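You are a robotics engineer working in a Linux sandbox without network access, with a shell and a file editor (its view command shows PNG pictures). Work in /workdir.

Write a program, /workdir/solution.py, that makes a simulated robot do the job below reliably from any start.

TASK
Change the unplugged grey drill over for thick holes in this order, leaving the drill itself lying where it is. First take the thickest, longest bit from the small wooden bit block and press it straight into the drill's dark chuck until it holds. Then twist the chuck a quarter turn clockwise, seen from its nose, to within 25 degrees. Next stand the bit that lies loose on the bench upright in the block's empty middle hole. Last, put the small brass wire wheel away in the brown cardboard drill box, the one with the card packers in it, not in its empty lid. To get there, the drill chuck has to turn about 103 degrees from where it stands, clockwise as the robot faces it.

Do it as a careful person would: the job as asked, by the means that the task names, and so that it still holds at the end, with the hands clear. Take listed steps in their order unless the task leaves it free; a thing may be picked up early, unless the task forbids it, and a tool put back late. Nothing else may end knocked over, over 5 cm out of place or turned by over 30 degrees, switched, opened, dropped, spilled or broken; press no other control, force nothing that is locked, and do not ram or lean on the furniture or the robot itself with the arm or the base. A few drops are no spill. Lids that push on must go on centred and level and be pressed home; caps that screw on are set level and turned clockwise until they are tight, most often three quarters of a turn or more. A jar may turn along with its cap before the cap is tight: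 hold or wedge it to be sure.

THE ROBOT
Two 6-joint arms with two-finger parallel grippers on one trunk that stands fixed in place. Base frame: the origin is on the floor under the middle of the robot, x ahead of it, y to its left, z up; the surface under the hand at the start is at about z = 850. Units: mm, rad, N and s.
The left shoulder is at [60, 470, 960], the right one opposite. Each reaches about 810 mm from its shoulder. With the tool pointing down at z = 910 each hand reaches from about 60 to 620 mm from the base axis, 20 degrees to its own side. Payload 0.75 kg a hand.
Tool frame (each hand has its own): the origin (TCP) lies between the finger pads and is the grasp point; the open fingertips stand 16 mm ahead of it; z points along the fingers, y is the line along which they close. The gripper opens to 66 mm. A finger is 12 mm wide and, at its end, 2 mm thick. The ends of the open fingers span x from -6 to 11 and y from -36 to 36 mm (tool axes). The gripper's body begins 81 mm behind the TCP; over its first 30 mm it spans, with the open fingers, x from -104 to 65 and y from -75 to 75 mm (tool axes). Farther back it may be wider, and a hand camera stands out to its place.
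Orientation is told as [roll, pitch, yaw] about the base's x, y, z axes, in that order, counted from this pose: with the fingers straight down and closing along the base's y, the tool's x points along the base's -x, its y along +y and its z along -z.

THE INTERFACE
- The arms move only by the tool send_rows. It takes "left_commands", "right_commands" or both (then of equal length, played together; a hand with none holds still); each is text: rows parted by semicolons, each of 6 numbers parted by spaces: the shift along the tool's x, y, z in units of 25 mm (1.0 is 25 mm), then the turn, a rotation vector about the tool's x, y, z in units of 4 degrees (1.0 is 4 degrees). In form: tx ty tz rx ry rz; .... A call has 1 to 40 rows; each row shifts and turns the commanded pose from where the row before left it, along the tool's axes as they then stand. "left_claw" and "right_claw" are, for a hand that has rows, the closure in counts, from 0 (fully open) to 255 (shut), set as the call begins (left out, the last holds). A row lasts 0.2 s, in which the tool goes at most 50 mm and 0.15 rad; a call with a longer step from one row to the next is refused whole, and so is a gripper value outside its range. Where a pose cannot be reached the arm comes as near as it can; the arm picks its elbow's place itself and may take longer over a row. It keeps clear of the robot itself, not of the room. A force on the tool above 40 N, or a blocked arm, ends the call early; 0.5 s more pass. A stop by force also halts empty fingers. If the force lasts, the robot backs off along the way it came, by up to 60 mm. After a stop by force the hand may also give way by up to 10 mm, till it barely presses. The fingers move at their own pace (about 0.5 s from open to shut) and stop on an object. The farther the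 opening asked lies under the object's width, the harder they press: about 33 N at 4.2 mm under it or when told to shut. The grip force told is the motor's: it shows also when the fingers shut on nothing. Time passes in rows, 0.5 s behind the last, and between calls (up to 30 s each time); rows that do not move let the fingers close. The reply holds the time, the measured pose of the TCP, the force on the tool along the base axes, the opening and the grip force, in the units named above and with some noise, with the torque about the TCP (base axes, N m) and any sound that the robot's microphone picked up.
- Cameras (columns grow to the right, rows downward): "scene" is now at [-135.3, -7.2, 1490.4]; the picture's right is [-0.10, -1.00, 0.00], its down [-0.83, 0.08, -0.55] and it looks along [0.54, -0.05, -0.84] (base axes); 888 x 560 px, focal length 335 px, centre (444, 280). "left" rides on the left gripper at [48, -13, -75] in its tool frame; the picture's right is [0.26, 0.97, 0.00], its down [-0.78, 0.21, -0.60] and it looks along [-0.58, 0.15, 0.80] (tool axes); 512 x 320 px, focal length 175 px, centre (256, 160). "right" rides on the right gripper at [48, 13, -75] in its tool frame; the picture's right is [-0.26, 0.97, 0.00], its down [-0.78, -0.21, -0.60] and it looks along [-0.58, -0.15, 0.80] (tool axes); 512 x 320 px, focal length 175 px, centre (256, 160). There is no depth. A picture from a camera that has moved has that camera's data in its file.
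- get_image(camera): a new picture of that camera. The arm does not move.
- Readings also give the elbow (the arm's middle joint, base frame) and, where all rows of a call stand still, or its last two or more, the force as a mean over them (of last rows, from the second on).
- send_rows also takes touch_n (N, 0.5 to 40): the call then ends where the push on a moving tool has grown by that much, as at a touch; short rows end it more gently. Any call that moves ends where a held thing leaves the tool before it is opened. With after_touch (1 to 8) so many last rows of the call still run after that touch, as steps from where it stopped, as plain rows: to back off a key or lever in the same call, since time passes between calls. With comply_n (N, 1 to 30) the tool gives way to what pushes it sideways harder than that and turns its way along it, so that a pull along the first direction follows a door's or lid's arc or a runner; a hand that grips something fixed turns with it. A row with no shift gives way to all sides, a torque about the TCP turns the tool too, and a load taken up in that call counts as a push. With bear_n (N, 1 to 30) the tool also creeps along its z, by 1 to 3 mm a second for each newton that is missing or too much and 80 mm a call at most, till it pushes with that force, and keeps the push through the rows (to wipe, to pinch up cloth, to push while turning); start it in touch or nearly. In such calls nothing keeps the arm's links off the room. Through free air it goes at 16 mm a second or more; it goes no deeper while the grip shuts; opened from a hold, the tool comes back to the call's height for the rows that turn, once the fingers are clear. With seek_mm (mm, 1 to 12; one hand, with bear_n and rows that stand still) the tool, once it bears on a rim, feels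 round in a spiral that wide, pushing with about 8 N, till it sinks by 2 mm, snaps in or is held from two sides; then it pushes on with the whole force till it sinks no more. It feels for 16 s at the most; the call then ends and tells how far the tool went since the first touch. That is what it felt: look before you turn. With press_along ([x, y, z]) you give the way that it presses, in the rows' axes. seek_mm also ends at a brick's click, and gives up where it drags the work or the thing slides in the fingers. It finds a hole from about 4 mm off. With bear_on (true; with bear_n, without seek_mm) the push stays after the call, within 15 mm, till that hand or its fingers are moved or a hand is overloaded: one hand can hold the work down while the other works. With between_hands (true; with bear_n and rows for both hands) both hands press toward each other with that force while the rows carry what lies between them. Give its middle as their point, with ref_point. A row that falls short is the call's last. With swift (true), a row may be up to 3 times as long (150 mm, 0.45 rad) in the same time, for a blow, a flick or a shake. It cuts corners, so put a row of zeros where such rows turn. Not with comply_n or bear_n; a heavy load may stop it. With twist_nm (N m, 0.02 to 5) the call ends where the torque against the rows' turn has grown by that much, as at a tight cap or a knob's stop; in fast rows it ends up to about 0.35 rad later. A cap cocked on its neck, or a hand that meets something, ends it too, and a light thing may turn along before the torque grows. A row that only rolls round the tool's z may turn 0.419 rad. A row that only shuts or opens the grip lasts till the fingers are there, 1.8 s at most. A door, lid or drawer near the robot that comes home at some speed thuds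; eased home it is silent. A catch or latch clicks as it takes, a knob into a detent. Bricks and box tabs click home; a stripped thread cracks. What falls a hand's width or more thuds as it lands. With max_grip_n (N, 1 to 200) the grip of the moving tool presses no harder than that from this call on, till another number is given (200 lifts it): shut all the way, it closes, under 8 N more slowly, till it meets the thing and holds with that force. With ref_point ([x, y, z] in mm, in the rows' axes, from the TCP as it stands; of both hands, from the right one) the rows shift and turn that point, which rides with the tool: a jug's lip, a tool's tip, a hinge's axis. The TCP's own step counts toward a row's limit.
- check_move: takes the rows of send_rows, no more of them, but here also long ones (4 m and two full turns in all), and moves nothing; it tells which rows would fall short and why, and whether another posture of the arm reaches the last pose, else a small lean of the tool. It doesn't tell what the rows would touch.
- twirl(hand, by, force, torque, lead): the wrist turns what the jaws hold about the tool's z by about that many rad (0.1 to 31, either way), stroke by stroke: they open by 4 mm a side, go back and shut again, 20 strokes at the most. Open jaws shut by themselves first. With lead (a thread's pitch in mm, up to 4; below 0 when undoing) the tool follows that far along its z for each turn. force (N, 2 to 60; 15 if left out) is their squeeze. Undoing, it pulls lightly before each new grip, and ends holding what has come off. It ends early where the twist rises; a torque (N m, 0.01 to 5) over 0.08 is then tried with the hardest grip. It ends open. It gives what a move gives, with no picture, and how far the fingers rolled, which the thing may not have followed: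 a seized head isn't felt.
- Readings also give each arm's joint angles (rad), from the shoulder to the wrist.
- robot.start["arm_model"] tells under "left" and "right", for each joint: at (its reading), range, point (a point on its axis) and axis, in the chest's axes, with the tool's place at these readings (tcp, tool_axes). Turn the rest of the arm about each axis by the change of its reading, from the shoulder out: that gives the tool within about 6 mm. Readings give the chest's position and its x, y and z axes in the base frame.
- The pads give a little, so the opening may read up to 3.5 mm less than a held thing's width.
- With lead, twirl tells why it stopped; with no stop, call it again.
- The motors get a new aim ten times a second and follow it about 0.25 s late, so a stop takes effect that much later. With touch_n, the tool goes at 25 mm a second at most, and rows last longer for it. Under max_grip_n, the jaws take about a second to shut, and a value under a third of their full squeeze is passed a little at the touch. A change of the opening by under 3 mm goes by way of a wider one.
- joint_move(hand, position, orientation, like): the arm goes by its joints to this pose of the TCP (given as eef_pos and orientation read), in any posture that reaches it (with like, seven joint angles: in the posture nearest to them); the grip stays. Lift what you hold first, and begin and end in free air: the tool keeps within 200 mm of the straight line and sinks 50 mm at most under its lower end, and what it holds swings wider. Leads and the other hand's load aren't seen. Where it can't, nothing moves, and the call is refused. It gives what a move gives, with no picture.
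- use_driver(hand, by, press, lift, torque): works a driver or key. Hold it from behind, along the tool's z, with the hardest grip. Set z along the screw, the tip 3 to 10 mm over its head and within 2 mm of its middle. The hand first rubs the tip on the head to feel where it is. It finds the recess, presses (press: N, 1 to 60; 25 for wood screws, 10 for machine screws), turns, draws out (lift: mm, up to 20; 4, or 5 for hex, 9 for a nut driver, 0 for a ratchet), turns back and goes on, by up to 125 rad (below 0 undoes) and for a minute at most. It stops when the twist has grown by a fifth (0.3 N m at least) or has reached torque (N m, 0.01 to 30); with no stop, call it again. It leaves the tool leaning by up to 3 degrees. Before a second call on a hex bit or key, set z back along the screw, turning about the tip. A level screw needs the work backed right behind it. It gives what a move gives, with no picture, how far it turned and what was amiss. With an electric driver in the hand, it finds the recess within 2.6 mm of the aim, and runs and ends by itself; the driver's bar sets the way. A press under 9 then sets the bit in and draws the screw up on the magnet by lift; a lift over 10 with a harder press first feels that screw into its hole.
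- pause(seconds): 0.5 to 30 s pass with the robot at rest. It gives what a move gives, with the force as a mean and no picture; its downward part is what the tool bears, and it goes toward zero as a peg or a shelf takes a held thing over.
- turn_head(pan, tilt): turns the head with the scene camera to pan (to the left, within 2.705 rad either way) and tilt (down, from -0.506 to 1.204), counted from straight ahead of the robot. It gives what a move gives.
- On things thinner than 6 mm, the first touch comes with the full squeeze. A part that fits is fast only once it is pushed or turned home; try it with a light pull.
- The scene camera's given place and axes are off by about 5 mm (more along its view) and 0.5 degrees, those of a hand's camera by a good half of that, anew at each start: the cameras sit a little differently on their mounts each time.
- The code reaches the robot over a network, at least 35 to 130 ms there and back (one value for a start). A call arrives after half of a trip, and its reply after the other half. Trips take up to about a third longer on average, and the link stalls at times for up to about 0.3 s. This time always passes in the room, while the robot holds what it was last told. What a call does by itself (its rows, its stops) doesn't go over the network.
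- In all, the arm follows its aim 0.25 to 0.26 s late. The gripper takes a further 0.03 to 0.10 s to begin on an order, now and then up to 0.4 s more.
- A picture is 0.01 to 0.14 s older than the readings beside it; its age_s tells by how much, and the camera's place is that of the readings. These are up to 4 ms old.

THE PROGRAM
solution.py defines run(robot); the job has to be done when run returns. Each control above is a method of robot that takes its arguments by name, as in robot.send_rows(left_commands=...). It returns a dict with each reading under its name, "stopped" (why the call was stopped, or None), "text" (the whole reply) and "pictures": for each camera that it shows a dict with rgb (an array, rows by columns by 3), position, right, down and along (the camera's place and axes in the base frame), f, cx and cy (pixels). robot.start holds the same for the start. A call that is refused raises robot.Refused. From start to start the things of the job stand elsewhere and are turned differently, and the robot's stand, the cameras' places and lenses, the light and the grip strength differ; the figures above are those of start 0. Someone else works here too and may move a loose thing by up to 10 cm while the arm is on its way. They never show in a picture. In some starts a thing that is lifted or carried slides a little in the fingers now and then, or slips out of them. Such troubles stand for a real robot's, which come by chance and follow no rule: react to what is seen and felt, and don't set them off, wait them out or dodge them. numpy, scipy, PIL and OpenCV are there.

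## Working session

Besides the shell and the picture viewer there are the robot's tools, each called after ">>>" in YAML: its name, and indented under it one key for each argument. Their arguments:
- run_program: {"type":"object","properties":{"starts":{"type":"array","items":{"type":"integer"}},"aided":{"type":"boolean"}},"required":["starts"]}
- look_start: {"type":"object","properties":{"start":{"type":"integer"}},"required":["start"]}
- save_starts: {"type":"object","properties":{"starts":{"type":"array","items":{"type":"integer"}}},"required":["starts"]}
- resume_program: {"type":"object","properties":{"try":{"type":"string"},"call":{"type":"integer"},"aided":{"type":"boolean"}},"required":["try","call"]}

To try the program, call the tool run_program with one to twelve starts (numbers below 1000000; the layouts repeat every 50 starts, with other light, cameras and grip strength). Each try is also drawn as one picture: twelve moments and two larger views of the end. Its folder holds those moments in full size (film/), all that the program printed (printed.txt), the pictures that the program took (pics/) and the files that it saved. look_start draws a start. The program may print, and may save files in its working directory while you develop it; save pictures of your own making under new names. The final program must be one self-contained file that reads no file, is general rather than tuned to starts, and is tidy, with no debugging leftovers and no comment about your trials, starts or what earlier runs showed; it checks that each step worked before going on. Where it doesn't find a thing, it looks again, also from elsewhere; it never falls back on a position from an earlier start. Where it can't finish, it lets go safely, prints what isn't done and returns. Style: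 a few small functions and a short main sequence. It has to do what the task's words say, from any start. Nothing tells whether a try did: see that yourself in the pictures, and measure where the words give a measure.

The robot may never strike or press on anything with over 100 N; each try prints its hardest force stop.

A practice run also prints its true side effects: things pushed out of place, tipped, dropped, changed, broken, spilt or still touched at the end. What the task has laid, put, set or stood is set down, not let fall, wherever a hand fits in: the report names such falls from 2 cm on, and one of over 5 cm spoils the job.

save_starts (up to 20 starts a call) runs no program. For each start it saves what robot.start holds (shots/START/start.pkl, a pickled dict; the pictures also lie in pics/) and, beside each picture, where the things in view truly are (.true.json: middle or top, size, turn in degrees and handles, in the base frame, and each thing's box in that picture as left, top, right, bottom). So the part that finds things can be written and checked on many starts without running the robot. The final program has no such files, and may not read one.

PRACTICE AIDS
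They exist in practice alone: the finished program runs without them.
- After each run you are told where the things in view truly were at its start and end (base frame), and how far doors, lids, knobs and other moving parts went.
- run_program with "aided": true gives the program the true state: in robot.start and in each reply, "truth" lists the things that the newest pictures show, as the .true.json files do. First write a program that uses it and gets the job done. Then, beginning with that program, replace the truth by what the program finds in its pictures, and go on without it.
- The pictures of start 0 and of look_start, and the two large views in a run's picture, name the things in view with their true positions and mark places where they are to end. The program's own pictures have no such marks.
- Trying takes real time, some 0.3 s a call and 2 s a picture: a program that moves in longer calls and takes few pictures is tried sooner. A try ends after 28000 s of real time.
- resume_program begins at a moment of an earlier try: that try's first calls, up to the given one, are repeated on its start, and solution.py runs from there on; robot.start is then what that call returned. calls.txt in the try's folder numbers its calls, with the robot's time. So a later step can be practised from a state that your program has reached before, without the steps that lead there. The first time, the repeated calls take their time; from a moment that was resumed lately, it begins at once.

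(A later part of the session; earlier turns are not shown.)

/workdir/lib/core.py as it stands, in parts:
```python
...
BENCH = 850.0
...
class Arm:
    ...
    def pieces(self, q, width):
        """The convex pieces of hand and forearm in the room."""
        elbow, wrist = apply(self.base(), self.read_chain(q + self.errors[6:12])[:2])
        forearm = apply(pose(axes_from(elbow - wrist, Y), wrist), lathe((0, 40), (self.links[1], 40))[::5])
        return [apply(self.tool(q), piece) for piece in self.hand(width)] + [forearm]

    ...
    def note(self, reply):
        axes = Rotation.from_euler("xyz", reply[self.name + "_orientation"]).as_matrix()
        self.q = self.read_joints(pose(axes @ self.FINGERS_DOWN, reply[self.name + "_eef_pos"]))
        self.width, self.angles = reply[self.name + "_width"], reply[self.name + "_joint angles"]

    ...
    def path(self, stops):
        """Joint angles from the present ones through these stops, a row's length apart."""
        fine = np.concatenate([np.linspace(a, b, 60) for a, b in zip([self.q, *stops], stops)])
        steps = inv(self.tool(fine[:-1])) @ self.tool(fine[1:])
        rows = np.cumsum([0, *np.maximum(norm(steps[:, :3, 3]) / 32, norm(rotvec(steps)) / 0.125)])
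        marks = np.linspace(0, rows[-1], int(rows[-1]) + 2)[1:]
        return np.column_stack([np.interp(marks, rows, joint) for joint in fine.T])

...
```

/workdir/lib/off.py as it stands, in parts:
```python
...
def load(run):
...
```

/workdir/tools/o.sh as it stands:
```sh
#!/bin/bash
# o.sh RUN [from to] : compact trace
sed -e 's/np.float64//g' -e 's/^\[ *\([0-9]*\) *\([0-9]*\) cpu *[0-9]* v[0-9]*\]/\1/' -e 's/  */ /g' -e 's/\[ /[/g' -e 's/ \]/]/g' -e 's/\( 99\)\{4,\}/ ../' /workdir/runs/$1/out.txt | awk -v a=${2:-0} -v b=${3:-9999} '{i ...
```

```bash
cd /workdir && cat exp/trace.py; tools/o.sh 024_start15 | head -150
```

```text
# ======================= dev tracing (not part of the program) =======================
import sys;sys.path.insert(0,'/workdir/lib')
import devtrace
run=devtrace.install(globals())
layout 15
50 fit#0 drill [349.1 38.5 874.6] d [0. -0. 0.] c 0.62 [0.69 0.44 0.73 0.48] err [0.6 2. 1.2]
50 fit#1 bit block [470.3 -202.6 880.2] d [-0. 0. 0.] c 0.81 [0.84 1.03 0.69 0.82] err [1.4 2.4 0.2]
50 fit#2 loose bit [364.4 -178. 853.4] d [0. 0. 0.] c 0.67 [0.49 0.57 0.64 0.65] err [1.4 1.9 0.4]
50 fit#3 wire wheel [265. 272.2 893.8] d [-0. 0. 0.] c 0.86 [0.35 0.28 0.52 0.] err [-1.1 1.2 -0.2]
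50 fit#4 drill box [616.9 311.6 925.1] d [0. 0. 0.] c 0.51 [0.48 0. 0.53 0.3] err [-2. 1.8 1.1]
60 fit#5 bit block [470.5 -203. 880.] d [-0.1 0.4 -0.2] c 0.76 [0.84 0.66 0.77] err [1.5 2.1 -0.]
60 fit#6 thick bit [429.1 -209.2 857.9] d [-0.2 0. 0.1] c 0.41 [0.37 0.35 0.46] err [2.2 1.7 -0.1]
60 fit#7 thin bit [512.1 -196.4 858.] d [-0.1 0. 0.] c 0.43 [0.36 0.43 0.4] err 
60 fit#8 thick bit [511.9 -196.6 858.2] d [-0.1 0.1 -0.3] c 0.10 [0.12 0.06 0.09] err [84.7 12.6 0.2]
60 fit#9 thin bit [428.9 -209.3 858.] d [-0. 0. -0.] c 0.18 [0.09 0.1 0.33] err 
60 fit#10 thick bit [429.1 -209.2 857.9] d [-0.2 0. 0.1] c 0.41 [0.37 0.35 0.46] err [2.2 1.7 -0.1]
60 choose take right clear [21 21 45 40 43 99 68 99] q [0.3 0.65 1.33 0.79 1.48 -2.11]
64 fit#11 thick bit [429.1 -209.4 857.3] d [0.1 -0.2 0.5] c 0.39 [0.35 0.36 0.48 0.35] err [2.3 1.5 -0.7]
66 settle right 1 [0.2 0.4 -0.3] 
67 grip right 6.7
75 fit#12 drill [349.3 38.6 875.] d [0.4 -0.2 0.2] c 0.79 [0.66 0.9] err [0.8 2.1 1.6]
76 choose insert_thick_bit right clear [7 10 21 32 26 16 89 76 2] q [1.41 1.02 0.94 -0.98 1.21 -0.98] 0.35
86 fit#13 thick bit [44.8 0.2 36.8] d [2. 0.2 -1.7] c 0.53 [0.56 0.49 0.41] err [-1.1 0.5 -0.4]
86 fit#14 thick bit [44.7 0.3 36.8] d [-0.1 0. -0.1] c 0.52 [0.55 0.5 0.38] err [-1.2 0.6 -0.5]
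86 fit#15 drill [349.3 38.8 874.6] d [-0.4 -0.2 -0.] c 0.75 [0.9 0. 0.59 0.] err [0.8 2.3 1.3]
92 fit#16 thick bit [44.8 0.2 36.7] d [0.1 -0. 0.] c 0.55 [0.52 0.54] err [-0.1 1.9 -0.5]
92 fit#17 chuck [349. 38.4 874.2] d [-0.3 0.5 -0.1] c 0.62 [0. 0.62] err [0.5 1.8 0.9]
 [refused joint_move: it found no way there; nothing moved]
 [refused joint_move: it found no way there; nothing moved]
 [refused joint_move: it found no way there; nothing moved]
 [refused joint_move: it found no way there; nothing moved]
96 settle right 4 [0. -0.2 -0.3] drill [468 -205 865] -172.0 0
 [refused joint_move: it found no way there; nothing moved]
 [refused joint_move: it found no way there; nothing moved]
98 settle right 2 [1.2 0.7 0.1] drill [468 -205 865] -172.0 0
 [refused joint_move: it found no way there; nothing moved]
 [refused joint_move: it found no way there; nothing moved]
100 settle right 2 [0.7 -0.4 -0.] drill [468 -205 865] -172.0 0
 [refused joint_move: it found no way there; nothing moved]
 [refused joint_move: it found no way there; nothing moved]
102 settle right 2 [0.1 0.5 0.] drill [468 -205 865] -172.0 0
 [refused joint_move: it found no way there; nothing moved]
 [refused joint_move: it found no way there; nothing moved]
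104 settle right 2 [0.4 -0.6 1.2] drill [468 -205 865] -172.0 0
 [refused joint_move: it found no way there; nothing moved]
 [refused joint_move: it found no way there; nothing moved]
106 settle right 2 [-0.2 0.6 1.3] drill [468 -205 865] -172.0 0
109 fit#18 drill [349. 38.4 874.2] d [0. 0. -0.] c 0.00 [0.] err [-9.5 -10.2 1.9]
Trying to press the thick bit into the chuck: the thick bit did not go home in the chuck
111 let go left drill [385 41 876] 12.7 electric [495 54 891] -12.0 8 twisted 0.0
119 fit#19 drill [358.1 48.4 873.9] d [-0.8 -12.6 4.8] c 0.78 [0.73 0.81] err [-0.1 2. 0.7]
120 choose insert_thick_bit right clear [6 8 24 32 36 16 94 83 2] q [1.38 0.99 0.97 -0.93 1.12 -1.2] 0.26
130 fit#20 thick bit [40.1 0. 42.] d [-7. -0.2 -0.5] c 0.57 [0.56 0.54 0.5] err [-0.5 -0.2 -0.8]
130 fit#21 thick bit [40.2 0.1 42.] d [0. 0. 0.1] c 0.58 [0.58 0.54 0.5] err [-0.5 -0.1 -0.9]
130 fit#22 drill [358.3 48.4 873.5] d [-0.4 -0.1 0.2] c 0.71 [0.81 0. 0.53 0.] err [0.1 2.1 0.3]
136 fit#23 thick bit [40.4 0.7 42.3] d [0. 0.6 0.3] c 0.56 [0.53 0.53] err [-0.3 0.7 -1.]
136 fit#24 chuck [358.2 47.8 873.9] d [0.4 0.6 0.] c 0.55 [0. 0.55] err [-0. 1.4 0.7]
 [refused joint_move: it found no way there; nothing moved]
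 [refused joint_move: it found no way there; nothing moved]
 [refused joint_move: it found no way there; nothing moved]
139 settle right 3 [-0.3 0.1 0.1] drill [468 -205 865] -172.0 0
 [refused joint_move: it found no way there; nothing moved]
 [refused joint_move: it found no way there; nothing moved]
141 settle right 2 [0.5 0. 0.7] drill [468 -205 865] -172.0 0
 [refused joint_move: it found no way there; nothing moved]
 [refused joint_move: it found no way there; nothing moved]
143 settle right 2 [0.3 0.7 1.6] drill [468 -205 865] -172.0 0
 [refused joint_move: it found no way there; nothing moved]
 [refused joint_move: it found no way there; nothing moved]
145 settle right 2 [0.4 0.6 2.4] drill [468 -205 865] -172.0 0
 [refused joint_move: it found no way there; nothing moved]
 [refused joint_move: it found no way there; nothing moved]
147 settle right 2 [2.1 0.8 3.5] drill [468 -205 865] -172.0 0
 [refused joint_move: it found no way there; nothing moved]
 [refused joint_move: it found no way there; nothing moved]
149 settle right 2 [0.5 0. 0.1] drill [468 -205 865] -172.0 0
152 fit#25 drill [358.2 47.8 873.9] d [0. 0. -0.] c 0.00 [0.] err [-4. -3.6 0.7]
Trying to press the thick bit into the chuck: the thick bit did not go home in the chuck
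154 let go left drill [389 47 876] 13.8 electric [500 54 890] -15.0 7 twisted 0.0
162 fit#26 drill [363.7 57.6 874.7] d [0.6 -10.7 3.6] c 0.61 [0.4 0.82] err [0.5 1.9 1.5]
163 choose insert_thick_bit right clear [7 8 21 27 30 3 93 69 2] q [1.41 1.18 0.68 -1.01 1.36 -1.26] 0.17
173 fit#27 thick bit [33.9 0.1 47.3] d [-8.2 -0.7 -0.9] c 0.54 [0.5 0.46 0.57] err [-0.9 -0.1 0.1]
173 fit#28 thick bit [33.9 0.1 47.4] d [-0. 0. 0.] c 0.54 [0.5 0.47 0.55] err [-0.8 -0.1 -0.]
173 fit#29 drill [363.6 57.7 873.6] d [-1.1 -0.1 -0.3] c 0.57 [0.92 0. 0.51 0.] err [0.3 1. 0.3]
179 fit#30 thick bit [34.2 0.4 47.8] d [-0. 0.3 0.6] c 0.55 [0.65 0.44] err [0. 1.4 -0.4]
179 fit#31 chuck [363.6 58.7 874.3] d [0.7 -0.9 -0.1] c 0.50 [0. 0.5] err [0.3 1.9 1.]
 [refused joint_move: it found no way there; nothing moved]
 [refused joint_move: it found no way there; nothing moved]
 [refused joint_move: it found no way there; nothing moved]
182 settle right 3 [0.1 -0.1 -0.2] drill [468 -205 865] -172.0 0
 [refused joint_move: it found no way there; nothing moved]
 [refused joint_move: it found no way there; nothing moved]
184 settle right 2 [1.1 -0.4 1.1] drill [468 -205 865] -172.0 0
 [refused joint_move: it found no way there; nothing moved]
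 [refused joint_move: it found no way there; nothing moved]
186 settle right 2 [1.3 -0.3 2.3] drill [468 -205 865] -172.0 0
 [refused joint_move: it found no way there; nothing moved]
 [refused joint_move: it found no way there; nothing moved]
188 settle right 2 [1.2 0.4 2.3] drill [468 -205 865] -172.0 0
 [refused joint_move: it found no way there; nothing moved]
 [refused joint_move: it found no way there; nothing moved]
190 settle right 2 [1.3 0.2 3.5] drill [468 -205 865] -172.0 0
 [refused joint_move: it found no way there; nothing moved]
 [refused joint_move: it found no way there; nothing moved]
192 settle right 2 [2.4 -0.7 3.6] drill [468 -205 865] -172.0 0
195 fit#32 drill [363.6 58.7 874.3] d [0. 0. -0.] c 0.00 [0.] err [0.3 1.9 1.]
Trying to press the thick bit into the chuck: the thick bit did not go home in the chuck
195 END real 713 s rss 491
```

```bash
cd /workdir && tools/o.sh 024_start22 70 | grep -v refused | head -80; echo; tools/o.sh 024_start22 | grep -c refused;  tools/o.sh 024_start16 70 | grep -v refused | head -90;  tools/o.sh 024_start16 | grep -c refused
```

```text
71 settle right 6 [0.4 -0. 1.2] 
72 grip right 7.0
79 fit#12 drill [342.6 -9.5 874.5] d [0.7 0.2 0.4] c 0.53 [0.58 0.48] err [-5.9 4. 1.1]
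80 choose insert_thick_bit right clear [6 9 23 32 33 19 93 79 2] q [1.39 0.9 1.18 -0.96 1.16 -0.91] 0.26
90 fit#13 thick bit [45.5 1. 38.2] d [1.3 1. -0.2] c 0.35 [0.49 0.32 0.15] err [-6.8 1.6 -0.9]
90 fit#14 thick bit [45.4 1. 38.4] d [-0.2 0.1 0.] c 0.36 [0.49 0.34 0.13] err [-6.8 1.5 -0.8]
90 fit#15 drill [343.2 -9.1 874.1] d [-0.4 -0.6 0.4] c 0.49 [0.45 0. 0.42 0.] err [-5.3 4.4 0.8]
96 fit#16 thick bit [45.6 1.1 38.4] d [0.1 0.1 0.2] c 0.41 [0.35 0.43] err [-6. 2.6 -0.1]
96 fit#17 chuck [343. -9.4 874.2] d [0.1 0.4 -0.1] c 0.35 [0. 0.35] err [-5.5 4. 0.9]
102 settle right 6 [0.2 -0. -0.1] drill [456 -192 865] -17.0 0
104 settle right 2 [0.1 -0.3 -0.7] drill [456 -192 865] -17.0 0
106 settle right 2 [0.5 0.3 0.7] drill [456 -192 865] -17.0 0
108 settle right 2 [0.6 0.4 1.5] drill [456 -192 865] -17.0 0
110 settle right 2 [1. -0.3 1.8] drill [456 -192 865] -17.0 0
112 settle right 2 [2. -1. 1.5] drill [456 -192 865] -17.0 0
115 fit#18 drill [343. -9.4 874.2] d [0. 0. -0.] c 0.00 [0.] err [-7.5 3. -0.1]
Trying to press the thick bit into the chuck: the thick bit did not go home in the chuck
117 let go left drill [376 -22 877] 12.8 electric [487 -27 891] -21.0 9 twisted 0.0
125 fit#19 drill [343.9 -8.7 875.7] d [1.4 -1. 0.8] c 0.59 [0.54 0.62] err [-6.5 3.8 1.3]
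126 choose insert_thick_bit right clear [7 10 21 32 26 18 89 77 1] q [1.39 0.87 1.25 -1.02 1.09 -0.8] 0.35
136 fit#20 thick bit [42.8 0.2 40.7] d [-3.6 -0.9 -0.7] c 0.43 [0.49 0.37 0.33] err [-7.2 1.8 -1.2]
136 fit#21 thick bit [42.8 0.1 40.6] d [0. -0.1 -0.] c 0.43 [0.49 0.37 0.33] err [-7.4 1.8 -1.5]
136 fit#22 drill [344.4 -8.3 875.1] d [-0.6 -0.6 0.3] c 0.55 [0.61 0. 0.44 0.] err [-6. 4.2 0.8]
142 fit#23 thick bit [43.6 0.1 41.2] d [0.1 -0. 0.9] c 0.44 [0.42 0.42] err [-6.2 2.9 -0.8]
142 fit#24 chuck [344.3 -9.1 875.3] d [0.1 0.8 0.2] c 0.48 [0. 0.48] err [-6.1 3.4 0.9]
147 settle right 5 [0.2 -0.2 0.5] drill [456 -192 865] -17.0 0
148 settle right 1 [0. 0.2 0.5] drill [456 -192 865] -17.0 0
150 settle right 2 [0.1 0.7 1.2] drill [456 -192 865] -17.0 0
152 settle right 2 [0.7 0.5 2.] drill [456 -192 865] -17.0 0
154 settle right 2 [1.1 0.4 2.9] drill [456 -192 865] -17.0 0
156 settle right 2 [1.5 0.3 2.6] drill [456 -192 865] -17.0 0
159 fit#25 drill [344.3 -9.1 875.3] d [0. 0. -0.] c 0.00 [0.] err [-6.1 3.4 0.9]
Trying to press the thick bit into the chuck: the thick bit did not go home in the chuck
161 let go left drill [376 -22 877] 12.8 electric [487 -27 891] -21.0 9 twisted 0.0
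169 fit#26 drill [343.7 -8.9 876.3] d [1. 0. -0.6] c 0.58 [0.49 0.65] err [-6.7 3.6 1.8]
170 choose insert_thick_bit right clear [8 11 21 32 24 16 89 73 1] q [1.4 0.89 1.22 -1.04 1.14 -0.77] 0.35
180 fit#27 thick bit [41.2 1.5 42.3] d [-2.5 1.4 -1.] c 0.39 [0.48 0.33 0.27] err [-7. 2.5 -0.9]
180 fit#28 thick bit [40.9 1.6 42.2] d [-0.1 0.1 -0.3] c 0.39 [0.48 0.32 0.28] err [-7.2 2.6 -0.7]
180 fit#29 drill [344.6 -8.5 875.3] d [-1. -0.7 0.6] c 0.52 [0.62 0. 0.42 0.] err [-5.9 4.1 0.9]
186 fit#30 thick bit [41.9 1.4 42.7] d [0.3 -0.2 1.1] c 0.43 [0.42 0.41] err [-5.5 2.6 -0.8]
186 fit#31 chuck [344.2 -9. 875.1] d [-0.1 0.7 -0.2] c 0.42 [0. 0.42] err [-6.3 3.5 0.7]
190 settle right 4 [0.1 -0. 0.2] drill [456 -192 865] -17.0 0
192 settle right 2 [0.6 0.3 -0.2] drill [456 -192 865] -17.0 0
194 settle right 2 [0.9 -0.1 1.1] drill [456 -192 865] -17.0 0
196 settle right 2 [0.5 0.7 2.3] drill [456 -192 865] -17.0 0
198 settle right 2 [0.8 0.8 2.7] drill [456 -192 865] -17.0 0
200 settle right 2 [1.6 -0. 2.9] drill [456 -192 865] -17.0 0
203 fit#32 drill [344.2 -9. 875.1] d [0. 0. -0.] c 0.00 [0.] err [-6.3 3.5 0.7]
Trying to press the thick bit into the chuck: the thick bit did not go home in the chuck
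203 END real 640 s rss 488

44
76 fit#12 drill [343.3 29. 875.8] d [1.6 -0.7 0.1] c 0.47 [0.5 0.4] err [-2.1 0.9 1.4]
77 choose insert_thick_bit right clear [8 10 25 34 35 22 95 82 2] q [1.42 1. 0.98 -0.97 1.19 -1.04] 0.26
87 fit#13 thick bit [45.3 1.2 37.4] d [1.8 1.2 -0.9] c 0.45 [0.54 0.41 0.29] err [-1.3 -0.5 -0.4]
87 fit#14 thick bit [45.3 1.3 37.2] d [0.1 0.1 -0.1] c 0.46 [0.55 0.42 0.26] err [-1.4 -0.5 -0.5]
87 fit#15 drill [343.4 29.2 875.4] d [-0.4 -0.2 0.] c 0.46 [0.39 0. 0.43 0.] err [-1.9 1.1 1.]
93 fit#16 thick bit [44.8 1.3 36.7] d [0.1 -0. -0.7] c 0.50 [0.45 0.51] err [-2.4 1. -0.]
93 fit#17 chuck [343.7 28.7 875.5] d [0.1 0.4 0.4] c 0.51 [0. 0.51] err [-1.7 0.6 1.1]
103 settle right 10 [0.1 1.3 0.4] drill [461 -95 865] -178.0 0
105 settle right 2 [-0.2 -0.6 1.2] drill [461 -95 865] -178.0 0
107 settle right 2 [0.6 1.3 1.5] drill [461 -95 865] -178.0 0
109 settle right 2 [0.1 0.1 -0.9] drill [461 -95 865] -178.0 0
109 settle right 0 [0.4 -0. 0.7] drill [461 -95 865] -178.0 0
111 settle right 2 [1.3 0.5 0.2] drill [461 -95 865] -178.0 0
114 fit#18 drill [343.7 28.7 875.5] d [0. 0. -0.] c 0.00 [0.] err [-6.7 -4.4 1.1]
Trying to press the thick bit into the chuck: the thick bit did not go home in the chuck
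116 let go left drill [376 25 877] 13.0 electric [487 30 891] -16.0 9 twisted 0.0
124 fit#19 drill [348.3 32.6 875.5] d [-0.3 -5.1 3.2] c 0.59 [0.53 0.64] err [-2. -0.3 1.2]
125 choose insert_thick_bit right clear [7 7 31 31 54 19 99 88 1] q [1.4 1.15 0.68 -0.87 1.44 -1.39] 0.0
132 choose inspect left clear [27 30 41 21 28 35 18 99] q [-0.68 0.54 1.65 -1.02 0.85 0.54]
136 fit#20 thick bit [45. 0.6 37.6] d [-0.6 -0.8 0.8] c 0.44 [0.49 0.35 0.38] err [-2.3 -0. -1.6]
136 fit#21 thick bit [45. 0.6 37.6] d [-0. 0. -0.1] c 0.43 [0.49 0.34 0.37] err [-2.4 -0. -1.7]
136 fit#22 drill [348.8 32.7 875.1] d [-0.5 -0.2 0.4] c 0.55 [0.63 0. 0. 0.46] err [-1.5 -0.3 0.7]
142 fit#23 thick bit [44.9 1.1 38.] d [-0.4 0.5 0.2] c 0.38 [0.18 0.51] err [-2. 0.5 -1.4]
142 fit#24 chuck [349.1 32. 874.6] d [-0.5 0.5 0.5] c 0.32 [0.3 0.32] err [-1.2 -0.9 0.3]
152 settle right 10 [1.1 1.1 0.9] drill [461 -95 865] -178.0 0
154 settle right 2 [1.1 -1.1 -0.3] drill [461 -95 865] -178.0 0
156 settle right 2 [0.5 0. 0.1] drill [461 -95 865] -178.0 0
158 settle right 2 [0.7 -0.3 1.4] drill [461 -95 865] -178.0 0
160 settle right 2 [0. -0.3 0.3] drill [461 -95 865] -178.0 0
162 settle right 2 [1.2 -0.1 0.6] drill [461 -95 865] -178.0 0
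165 fit#25 drill [349. 32.7 874.6] d [0. -0.7 -0.3] c 0.44 [0.44] err [-1.3 -0.2 0.3]
166 press right [1. -0. 0.] at [352. 30.1 872.8] gap [-1.7 1.5 1.9] F [0.2, 4.3, -8.3] thick [303 45 870] -103.0 95
168 fit#26 drill [348.5 32.9 874.6] d [0.1 0. -0.6] c 0.43 [0.43] err [-1.9 -0.1 0.3]
169 press right [2. -0. 0.] at [356.6 28.9 874.7] gap [-2.3 1.6 0.5] F [-2.0, -1.7, -7.3] thick [307 44 872] -104.0 94
171 fit#27 drill [349. 32.8 874.7] d [0. -0.1 0.6] c 0.42 [0.42] err [-1.3 0.9 0.4]
172 press right [2. -1. 0.] at [358.8 28.8 875.7] gap [0. 0.4 -0.1] F [-5.5, -14.6, -3.2] thick [310 44 873] -105.0 92
174 fit#28 drill [349. 32.8 874.7] d [0. 0.1 -0.] c 0.44 [0.44] err [-1.3 -0.2 0.4]
175 press right [2. -1. 0.] at [359.3 28.8 875.9] gap [1.8 -0.3 -0.1] F [-2.9, 8.8, -6.5] thick [310 44 873] -105.0 92
177 fit#29 drill [349.1 33. 874.7] d [0. -0.3 0.1] c 0.42 [0.42] err [-1.2 0.1 0.4]
 [call 178 heard: snap]
178 press right [4. -1. 0.] at [360.4 28.7 874.7] gap [1.2 -0.3 1.1] F [-3.8, 18.7, -5.1] thick [311 44 872] -104.0 95
180 fit#30 drill [349.2 32. 874.8] d [-0. 1. 0.3] c 0.41 [0.41] err [-1.1 -0.9 -0.6]
181 travel left clear [13 26 31 44 ..]
183 let go right drill [376 26 877] 14.7 electric [487 31 891] -16.0 9 twisted 0.0
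189 fit#31 drill [348.8 33.3 874.8] d [0.1 -1.2 -0.7] c 0.67 [0.59 0.69] err [-1.5 -0.6 0.4]
189 fit#32 thick bit [361.3 29.9 876.] d [0. -0.1 -0.] c 0.53 [0.47 0.58] err [-0.3 -0.1 0.9]
189 DONE chuck_thick_bit thick [311 45 870] -104.0 96 drill [376 26 877] 14.7 medium [316 -180 853] -90.0 90 drill [461 -95 865] -178.0 0 wire [256 26
190 choose plan_stroke right clear [5 7 20 24 31 19 35 93] q [1.28 0.69 1.39 -1.04 0.73 -0.9] [0 30 1] 0.54
194 fit#33 drill [349.3 33.6 874.6] d [-0.2 -0.4 0.3] c 0.73 [0.73] err [-1. -0.3 0.2]
198 settle right 3 [-0.1 -0. 0.] 
199 grip right 32.3
202 let go right drill [376 26 877] -15.7 electric [487 30 891] -16.0 9 twisted 31.1
202 choose plan_stroke right clear [5 7 20 24 31 18 35 93] q [1.28 0.69 1.38 -1.04 0.73 -0.9] [0 30 1] 0.54
206 fit#34 drill [349. 33.5 874.4] d [-0.2 0.2 -0.2] c 0.73 [0.73] err [-1.3 -0.4 0.]
211 settle right 4 [0.1 0.1 0.4] 
212 grip right 32.5
215 let go right drill [376 26 877] -47.4 electric [487 30 891] -16.0 9 twisted 62.2
215 choose plan_stroke right clear [5 7 20 24 31 18 35 93] q [1.28 0.69 1.38 -1.04 0.74 -0.9] [0 30 1] 0.54
219 fit#35 drill [349.1 34.3 874.3] d [-0.1 -0.8 -0.1] c 0.74 [0.74] err [-1.2 0.3 -0.1]
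222 settle right 2 [-0.7 -0.6 -0.4] 
223 grip right 32.9
226 let go right drill [376 28 877] -79.0 electric [487 31 891] -17.0 9 twisted 93.1
233 fit#36 drill [349.2 36.1 874.4] d [0.2 -1.7 -0.4] c 0.57 [0.65 0.48] err [-1.1 0. 0.1]
233 fit#37 thick bit [360.5 33. 875.6] d [0. -0.3 -1.3] c 0.49 [0.5 0.46] err [-0.7 1. -1.2]
233 DONE twist_chuck thick [311 48 871] 61.0 95 drill [376 28 877] -79.0 medium [316 -180 853] -90.0 90 drill [461 -95 865] -178.0 0 wire [256 264 874
234 END real 670 s rss 496
37
```

```bash
cd /workdir && cat lib/devtrace.py; cat lib/off.py; cat tools/seepress.py
```

```text
"""Dev only: wraps the program with a watchdog, a trace and a log."""
from rec import *
import signal,faulthandler,functools,os
def install(G):
    S={}
    def say(*a): print('[%4d %5.0f cpu%4.0f v%d]'%(len(S['rec'].log),S['rec'].t,time.process_time(),len(S['rec'].rig.views)),*a)
    G['say']=say
    def wrap(owner,name,after):
        get=owner.get if isinstance(owner,dict) else lambda n:getattr(owner,n,None)
        f=get(name)
        if f is None:return
        @functools.wraps(f)
        def g(*a,**k):
            n=len(S['rec'].log);r=f(*a,**k)
            try: after(r,n,*a,**k)
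            except Exception as e: print('trace error',name,repr(e))
            return r
        owner.__setitem__(name,g) if isinstance(owner,dict) else setattr(owner,name,g)
    Room,Arm=G['Room'],G['Arm'];A=np.array
    init=Room.__init__
    def init2(s,r): init(s,r);S['rec'].rig=s
    Room.__init__=init2
    S['fits']=[]
    def vid(v): return [i for i,w in enumerate(S['rec'].rig.views) if w.rgb is v.rgb][0]
    NAME={'thick bit':('thick drill bit',-53),'loose bit':('medium drill bit',-47),'drill':('drill chuck nose',7),'chuck':('drill chuck nose',7),'bit block':('drill bit block',-15),'wire wheel':('wire wheel',-20),'drill box':('cardboard drill box',-37)}
    def tr(n):
        t=S['rec'].truth.get(n)
        return '' if not t else '%s %s %s %s'%(n.split()[0],A(t['centre'],int),t.get('yaw',t.get('now')),t.get('tilt',''))
    def f_fit(r,n,part,guess,views,spread=None):
        ids=[vid(v) for v in views];riding=views[0] is not S['rec'].rig.views[ids[0]]
        S['fits'].append(dict(part=part.name,guess=guess,ids=ids,poses=[v.pose for v in views],spread=spread,result=r,truth=dict(S['rec'].truth),by=sys._getframe(2).f_code.co_name,call=n))
        if S['fits'][-1]['by']=='search': S['fits'].pop();return
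        nm,z=NAME.get(part.name,('',0));t=S['rec'].truth.get(nm);p=S['rec'].rig.right.tool()@r if riding else r
        say('fit#%d'%(len(S['fits'])-1),part.name,r[:3,3].round(1),'d',G['apply'](np.linalg.inv(guess),r[:3,3]).round(1),'c %.2f'%G['clearness'](part,r,views),
            A([G['clearness'](part,r,[v]) for v in views[-4:]]),'err',(G['apply'](p,[0,0,z])-t['centre']).round(1) if t else '')
    wrap(G,'fit',f_fit)
    def f_search(r,n,room,part,views,guesses,spread=None):
        if r: f_fit(room.places[part],n,part,room.places[part],views,spread)
        else: say('search',part.name,'nothing of',len(guesses))
    wrap(Room,'search',f_search)
    def f_choose(r,n,room,options,opening=None,but=None):
        who=sys._getframe(2).f_code.co_name;arm=r[0]
        c=room.clearances(arm.hand(opening or arm.width)+arm.load(),r[1],room.obstacles(arm,but)).min(1)
        if who!='inspect' or c.min()<20: say('choose',who,arm.name,'clear',np.minimum(c,99).astype(int),'q',arm.joints(r[1][-1]),*[np.round(x,2) for x in r[2:] if np.ndim(x)<2])
    wrap(Room,'choose',f_choose)
    follow=Arm.follow
    def follow2(arm,path,*a,**k):
        room=S['rec'].rig
        if sys._getframe(1).f_code.co_name=='travel':
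            c=room.clearances(arm.hand(arm.width)+arm.load(),arm.tool(path),room.obstacles(arm)).min(0)
            if c.min()<14: say('travel',arm.name,'clear',np.minimum(c,99).astype(int))
        return follow(arm,path,*a,**k)
    Arm.follow=follow2
    wrap(Arm,'settle',lambda r,n,arm,goal,point=np.zeros(3),*a,**k:say('settle',arm.name,len(S['rec'].log)-n,arm.gap(goal,point).round(1),tr('drill bit block') if arm.held else ''))
    wrap(Arm,'press',lambda r,n,arm,goal,point,force:say('press',arm.name,force.round(0),'at',G['apply'](arm.tool(),point).round(1),'gap',arm.gap(goal,point).round(1),'F',S['rec'].last[arm.name+'_force'],tr('thick drill bit') if arm.name=='right' else tr('drill chuck')))
    wrap(Arm,'grip',lambda r,n,arm,o,*a:o==0 and say('grip',arm.name,r))
    wrap(Arm,'withdraw',lambda r,n,arm,*a:say('let go',arm.name,tr('drill chuck'),tr('electric drill'),'twisted %.1f'%np.degrees(S['rec'].rig.twisted)))
    for st in ('chuck_thick_bit','twist_chuck','stand_loose_bit','box_wheel'):
        wrap(G,st,lambda r,n,room,st=st:say('DONE',st,*[tr(x) for x in('thick drill bit','drill chuck','medium drill bit','drill bit block','wire wheel')]))
    real=G['run']
    def run(robot):
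        out=sys.stdout;sys.stdout=open('out.txt','w',buffering=1)
        def late(*a): raise KeyboardInterrupt('watchdog')
        limit=G.get('LIMIT',3000)
        faulthandler.dump_traceback_later(limit+90,exit=True,file=sys.stdout)
        faulthandler.enable(sys.stdout)
        try: signal.signal(signal.SIGALRM,late);signal.alarm(limit)
        except ValueError: print('no alarm')
        rec=S['rec']=Rec(robot);t0=time.time()
        try: G.get('main',real)(rec)
        except BaseException: print("\n".join(l for l in traceback.format_exc().split("\n") if "^^" not in l))
        signal.alarm(0);faulthandler.cancel_dump_traceback_later()
        say('END real %.0f s'%(time.time()-t0),'rss',__import__('resource').getrusage(0).ru_maxrss>>10)
        dump(rec,rec.rig,dict(fits=S['fits'],cord=rec.rig.cord,places={p.name:v for p,v in rec.rig.places.items()}))
    return run
"""Dev only: load logs offline."""
import sys,pickle;sys.path.insert(0,'/workdir/lib')
from core import *
np.set_printoptions(precision=2,suppress=True,linewidth=200)
class Fake:
    def __init__(s,start): s.start=start
def load(run):
    import glob
    D=pickle.load(open(glob.glob(f'/workdir/runs/{run}/log.pkl')[0],'rb'))
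    rig=Room(Fake(D['start']))
    H=[]
    for n,k,r in D['log']:
        if 'left_eef_pos' in r: rig.left.note(r);rig.right.note(r)
        if n=='get_image':H.append({a:(a.q,a.width) for a in (rig.left,rig.right)})
    for d,h in zip(D['views'],H):
        T=d['told'];v=View(dict(rgb=d['rgb'],f=d['f'],cx=d['lens'][0,2]+.5,cy=d['lens'][1,2]+.5,position=T[:3,3],right=T[:3,0],down=T[:3,1],along=T[:3,2]),getattr(rig,d['arm']) if d['arm'] else None)
        v.tag=d['tag'];v.hands=dict(zip((rig.left,rig.right),d['hands'])) if run>='020' else h;v.matches=d['matches'];rig.views.append(v)
        if d.get('width') is not None: v.width=d['width']
        if rig.reference is None and v.arm is None: rig.reference=v
    rig.errors=D['errors'];rig.assume(rig.errors)
    return rig,D
def crop(v,c,r,size=600,gamma=1,draw=()):
    u=v.project(c) if len(c)==3 else np.array(c,float)
    if len(c)==3: r=r*v.f/max(20,(np.array(c)-v.place)@v.pose[:3,2])
    s=size/(2*r);M=np.array([[s,0,size/2-s*u[0]],[0,s,size/2-s*u[1]]])
    im=cv2.warpAffine(v.rgb,M,(size,size),flags=cv2.INTER_CUBIC)
    im=np.ascontiguousarray((255*(im/255.)**gamma).astype(np.uint8)[...,::-1])
    for pts,col in draw:
        pts=np.asarray(pts)
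        if not len(pts):continue
        for p in (v.project(pts.reshape(-1,3)) if pts.shape[-1]==3 else pts):
            cv2.circle(im,tuple(int(a*16) for a in np.clip(M@[*p,1],-1e5,1e5)),20,col,-1,cv2.LINE_AA,4)
    return im
def sheet(ims,cols,out='view/a.png',labels=None):
    ims=[np.ascontiguousarray(i) for i in ims]
    for i,l in zip(ims,labels or []):cv2.putText(i,str(l),(4,18),0,.55,(0,255,255),1)
    while len(ims)%cols:ims.append(ims[0]*0)
    cv2.imwrite('/workdir/'+out,np.vstack([np.hstack(ims[i:i+cols]) for i in range(0,len(ims),cols)]))
def rect(v,o,ex,ey,xr,yr,s,gamma=.55,grid=10):
    xs=np.arange(xr[0],xr[1],1/s);ys=np.arange(yr[0],yr[1],1/s)
    P=np.array(o)+xs[None,:,None]*ex+ys[:,None,None]*ey
    uv=v.project(P).astype(np.float32)
    im=cv2.remap(v.rgb,uv[...,0],uv[...,1],cv2.INTER_CUBIC)
    im=np.ascontiguousarray((255*(im/255.)**gamma).astype(np.uint8)[...,::-1]);g=im.copy()
    if grid:
      for x in range(int(np.ceil(xr[0]/grid))*grid,xr[1],grid):cv2.line(g,(int((x-xr[0])*s),0),(int((x-xr[0])*s),9999),(0,255,0) if x else (0,0,255))
      for y in range(int(np.ceil(yr[0]/grid))*grid,yr[1],grid):cv2.line(g,(0,int((y-yr[0])*s)),(9999,int((y-yr[0])*s)),(0,255,0) if y else (0,0,255))
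    return cv2.addWeighted(im,.6,g,.4,0)

def shot(k):
    import json,glob
    S=pickle.load(open(f'/workdir/shots/{k}/start.pkl','rb'));rig=Rig(Fake(S))
    v=View(S['pictures']['scene']);rig.keep(v)
    J=json.load(open(glob.glob(f'/workdir/shots/{k}/**/*scene*.true.json',recursive=True)[0]))
    J=J if isinstance(J,list) else [x for x in J.values() if isinstance(x,list)][0]
    return rig,{t['name']+('_top' if 'top' in t else ''):t for t in J}
def show(m,lo,hi):
    return cv2.applyColorMap(np.uint8(np.clip((m-lo)/(hi-lo),0,1)*255).T[::-1,::-1].copy(),cv2.COLORMAP_VIRIDIS)
def ground(R):
    R.bare=np.concatenate([v.hit(v.matches[0]) for v in R.views[:15] if v.matches]);R.front=np.percentile(R.bare[:,0],.3)-20
def places_at(R,D,fitno):
    P={p.name:p for p in(DRILL,BLOCK,THICK_BIT,LOOSE_BIT,WHEEL,BOX)}
    for f in D['extra']['fits'][:fitno]:
        if f['by']=='confirm' and f['part'] in P:R.places[P[f['part']]]=f['result']
def drawn(v,part,place,r=70,size=400,gamma=.7):
    return crop(v,apply(place,part.middle),r,size,gamma,[(apply(place,outline(part,place,v)[0]),(0,255,0))])
def surveyed(run):
    import os
    R,D=load(run);ground(R);f=f'/tmp/surveyed_{run}.pkl';P=(DRILL,BLOCK,LOOSE_BIT,WHEEL,BOX)
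    if not os.path.exists(f):
        A=R.views;V=R.views=A[:15]
        for p in P:R.search(p,V,candidates(p,V))
        R.map_clutter();R.map_cord();R.views=A
        pickle.dump(([R.places[p] for p in P],R.clutter,R.cord),open(f,'wb'))
    pl,R.clutter,R.cord=pickle.load(open(f,'rb'));R.places=dict(zip(P,pl))
    for a in R.arms:a.q=a.joints(R.high_pose(a,*R.PARK));a.width=66
    return R,D
"""seepress.py RUN:nth ... : side view and own view at the close look, then last press view"""
import sys;sys.path.insert(0,'/workdir/lib')
from off import *
ims=[];L=[]
for arg in sys.argv[1:]:
  run,k,*m=arg.split(':');R,D=load(run);F=D['extra']['fits'];a=R.right;S={s[0]:s for s in D['states']}
  i=[i for i,f in enumerate(F) if f['part']=='chuck'][int(k)];C,H=F[i]['result'],F[i+1]['result'];R.assume(S[F[i]['call']][3])
  ids=F[i]['ids'];ids=ids+[ids[-1]+int(x) for x in m]
  for j in ids:
    v=R.views[j];B=a.tool(v.hands[a][0])@H
    ims.append(crop(v,C[:3,3],20,400,.6,[(apply(C,outline(NOSE,C,v)[0]),(0,255,0)),(apply(B,outline(THICK_BIT,B,v)[0]),(0,0,255))]));L.append(f'{run} v{j}')
sheet(ims,len(ids),labels=L)
```

```bash
cd /workdir && cat lib/rec.py; cat > /tmp/ref.py <<'E'
import sys;sys.path.insert(0,'/workdir/lib')
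from off import *
for run in sys.argv[1:]:
    R,D=load(run);out=[];last=None
    # refused calls are not in log; find send_rows single-row after
    for i,(n,k,r) in enumerate(D['log']):
        if 'left_eef_pos' in r:
            R.left.note(r);R.right.note(r)
        kind=None
        if n=='joint_move':kind='ok'
        elif n=='send_rows' and any(kk.endswith('commands') and k[kk].count(';')==0 for kk in k):kind='REF'
        if kind:
            A=np.concatenate(R.left.pieces(R.left.q,R.left.width));B=np.concatenate(R.right.pieces(R.right.q,R.right.width))
            d=cKDTree(A).query(B)[0].min()
            arm=getattr(R,k.get('hand') or [kk for kk in k if kk.endswith('commands')][0].split('_')[0])
            P=np.concatenate(arm.pieces(arm.q,arm.width))
            key=(kind,arm.name,int(d//15))
            if key!=last: out.append('%d %s %s d%.0f z%.0f'%(i,kind,arm.name[0],d,P[:,2].min()-BENCH))
            last=key
    print(run,' | '.join(out))
E
python3 /tmp/ref.py 024_start15 024_start16 024_start18 024_start22 024_start26 024_start30
```

```text
"""Dev only: records every call and the views."""
import pickle,time,sys,traceback,numpy as np
np.set_printoptions(precision=2,suppress=True,linewidth=200)
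class Rec:
    def __init__(s,robot):
        s._r=robot;s.start=robot.start;s.Refused=robot.Refused;s.log=[];s.truth={};s.t=0;s._note(robot.start);s.rig=None;s.states=[];s.truth0=None
    def _note(s,r):
        for t in r.get('truth') or []: s.truth[t['name']+('_top' if 'top' in t else '')]=t
        s.t=r.get('time',s.t)
    def __getattr__(s,n):
        def f(**k):
            if s.rig: s.states.append((len(s.log),[(a.q.copy(),a.aim.copy(),a.width) for a in (s.rig.left,s.rig.right)],len(s.rig.views),s.rig.errors.copy()))
            try: r=getattr(s._r,n)(**k)
            except s.Refused as e: print('   [refused %s: %s]'%(n,e));raise
            s._note(r);s.last=r
            s.log.append((n,k,{a:b for a,b in r.items() if a!='pictures'}))
            if r.get('stopped'):print('   [call %d %s stopped: %s]'%(len(s.log),n,r['stopped']))
            for a in r:
                if 'sound' in a or 'heard' in a: print('   [call %d %s: %s]'%(len(s.log),a,r[a]))
            return r
        return f
def dump(rec,rig,extra=None):
    V=[dict(rgb=v.rgb,pose=v.pose,told=v.told,f=v.f,lens=v.lens,q=v.q,arm=v.arm.name if v.arm else None,tag=getattr(v,'tag',None),matches=v.matches,width=getattr(v,'width',None),hands=list(v.hands.values())) for v in rig.views] if rig else []
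    pickle.dump(dict(start=rec.start,log=rec.log,views=V,errors=rig.errors if rig else None,truth=rec.truth,truth0=rec.truth0,extra=extra,states=rec.states),open('log.pkl','wb'))
def layout(rec):
    L=pickle.load(open('/workdir/lib/layouts.pkl','rb'))
    return int(np.argmin([sum(np.linalg.norm(np.subtract(T[n]['centre'],rec.truth[n]['centre'])) for n in('drill bit block','wire wheel','electric drill') if n in T and n in rec.truth)+1e3*sum(n not in T and n in rec.truth for n in('drill bit block','wire wheel')) for T in L]))
024_start15 1 ok l d418 z214 | 3 ok r d751 z209 | 65 ok r d601 z51 | 77 ok r d270 z31 | 87 ok r d14 z18 | 92 REF r d12 z18 | 121 ok r d275 z30 | 131 ok r d17 z16 | 136 REF r d13 z17 | 164 ok r d256 z28 | 174 ok r d20 z16 | 179 REF r d14 z17
024_start16 1 ok l d421 z210 | 3 ok r d757 z209 | 65 ok r d499 z50 | 78 ok r d280 z34 | 88 ok r d13 z18 | 93 REF r d8 z19 | 126 ok r d259 z28 | 133 REF l d18 z28 | 137 ok r d9 z22 | 142 REF r d5 z25 | 143 ok r d3 z22 | 144 REF r d3 z22 | 150 ok r d4 z26 | 152 REF r d3 z25 | 165 ok r d11 z2 | 174 REF r d8 z6 | 195 ok r d290 z14
024_start18 1 ok l d401 z210 | 3 ok r d757 z211 | 65 ok r d342 z82 | 76 ok r d326 z61 | 86 ok r d56 z45 | 103 ok r d327 z60 | 113 ok r d37 z44 | 122 ok r d30 z46 | 134 ok r d42 z11 | 155 ok r d299 z21 | 165 ok r d282 z21 | 177 ok r d297 z18 | 190 ok r d300 z20 | 191 ok r d300 z22
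024_start22 1 ok l d435 z210 | 3 ok r d757 z210 | 65 ok r d612 z52 | 81 ok r d307 z34 | 91 ok r d14 z16 | 96 REF r d11 z16 | 127 ok r d314 z30 | 137 ok r d13 z20 | 142 REF r d11 z20 | 171 ok r d311 z32 | 181 ok r d17 z19 | 186 REF r d14 z19
024_start26 1 ok l d414 z213 | 3 ok r d758 z211 | 65 ok r d468 z51 | 76 ok r d333 z48 | 87 ok r d25 z34 | 104 ok r d330 z49 | 114 ok r d21 z36 | 164 ok r d294 z23
024_start30 1 ok l d603 z213 | 3 ok r d753 z209 | 65 ok r d631 z52 | 78 REF r d409 z46 | 79 ok r d410 z45 | 89 REF r d6 z36 | 95 ok r d1 z36 | 111 REF r d10 z20 | 135 ok r d420 z19
```

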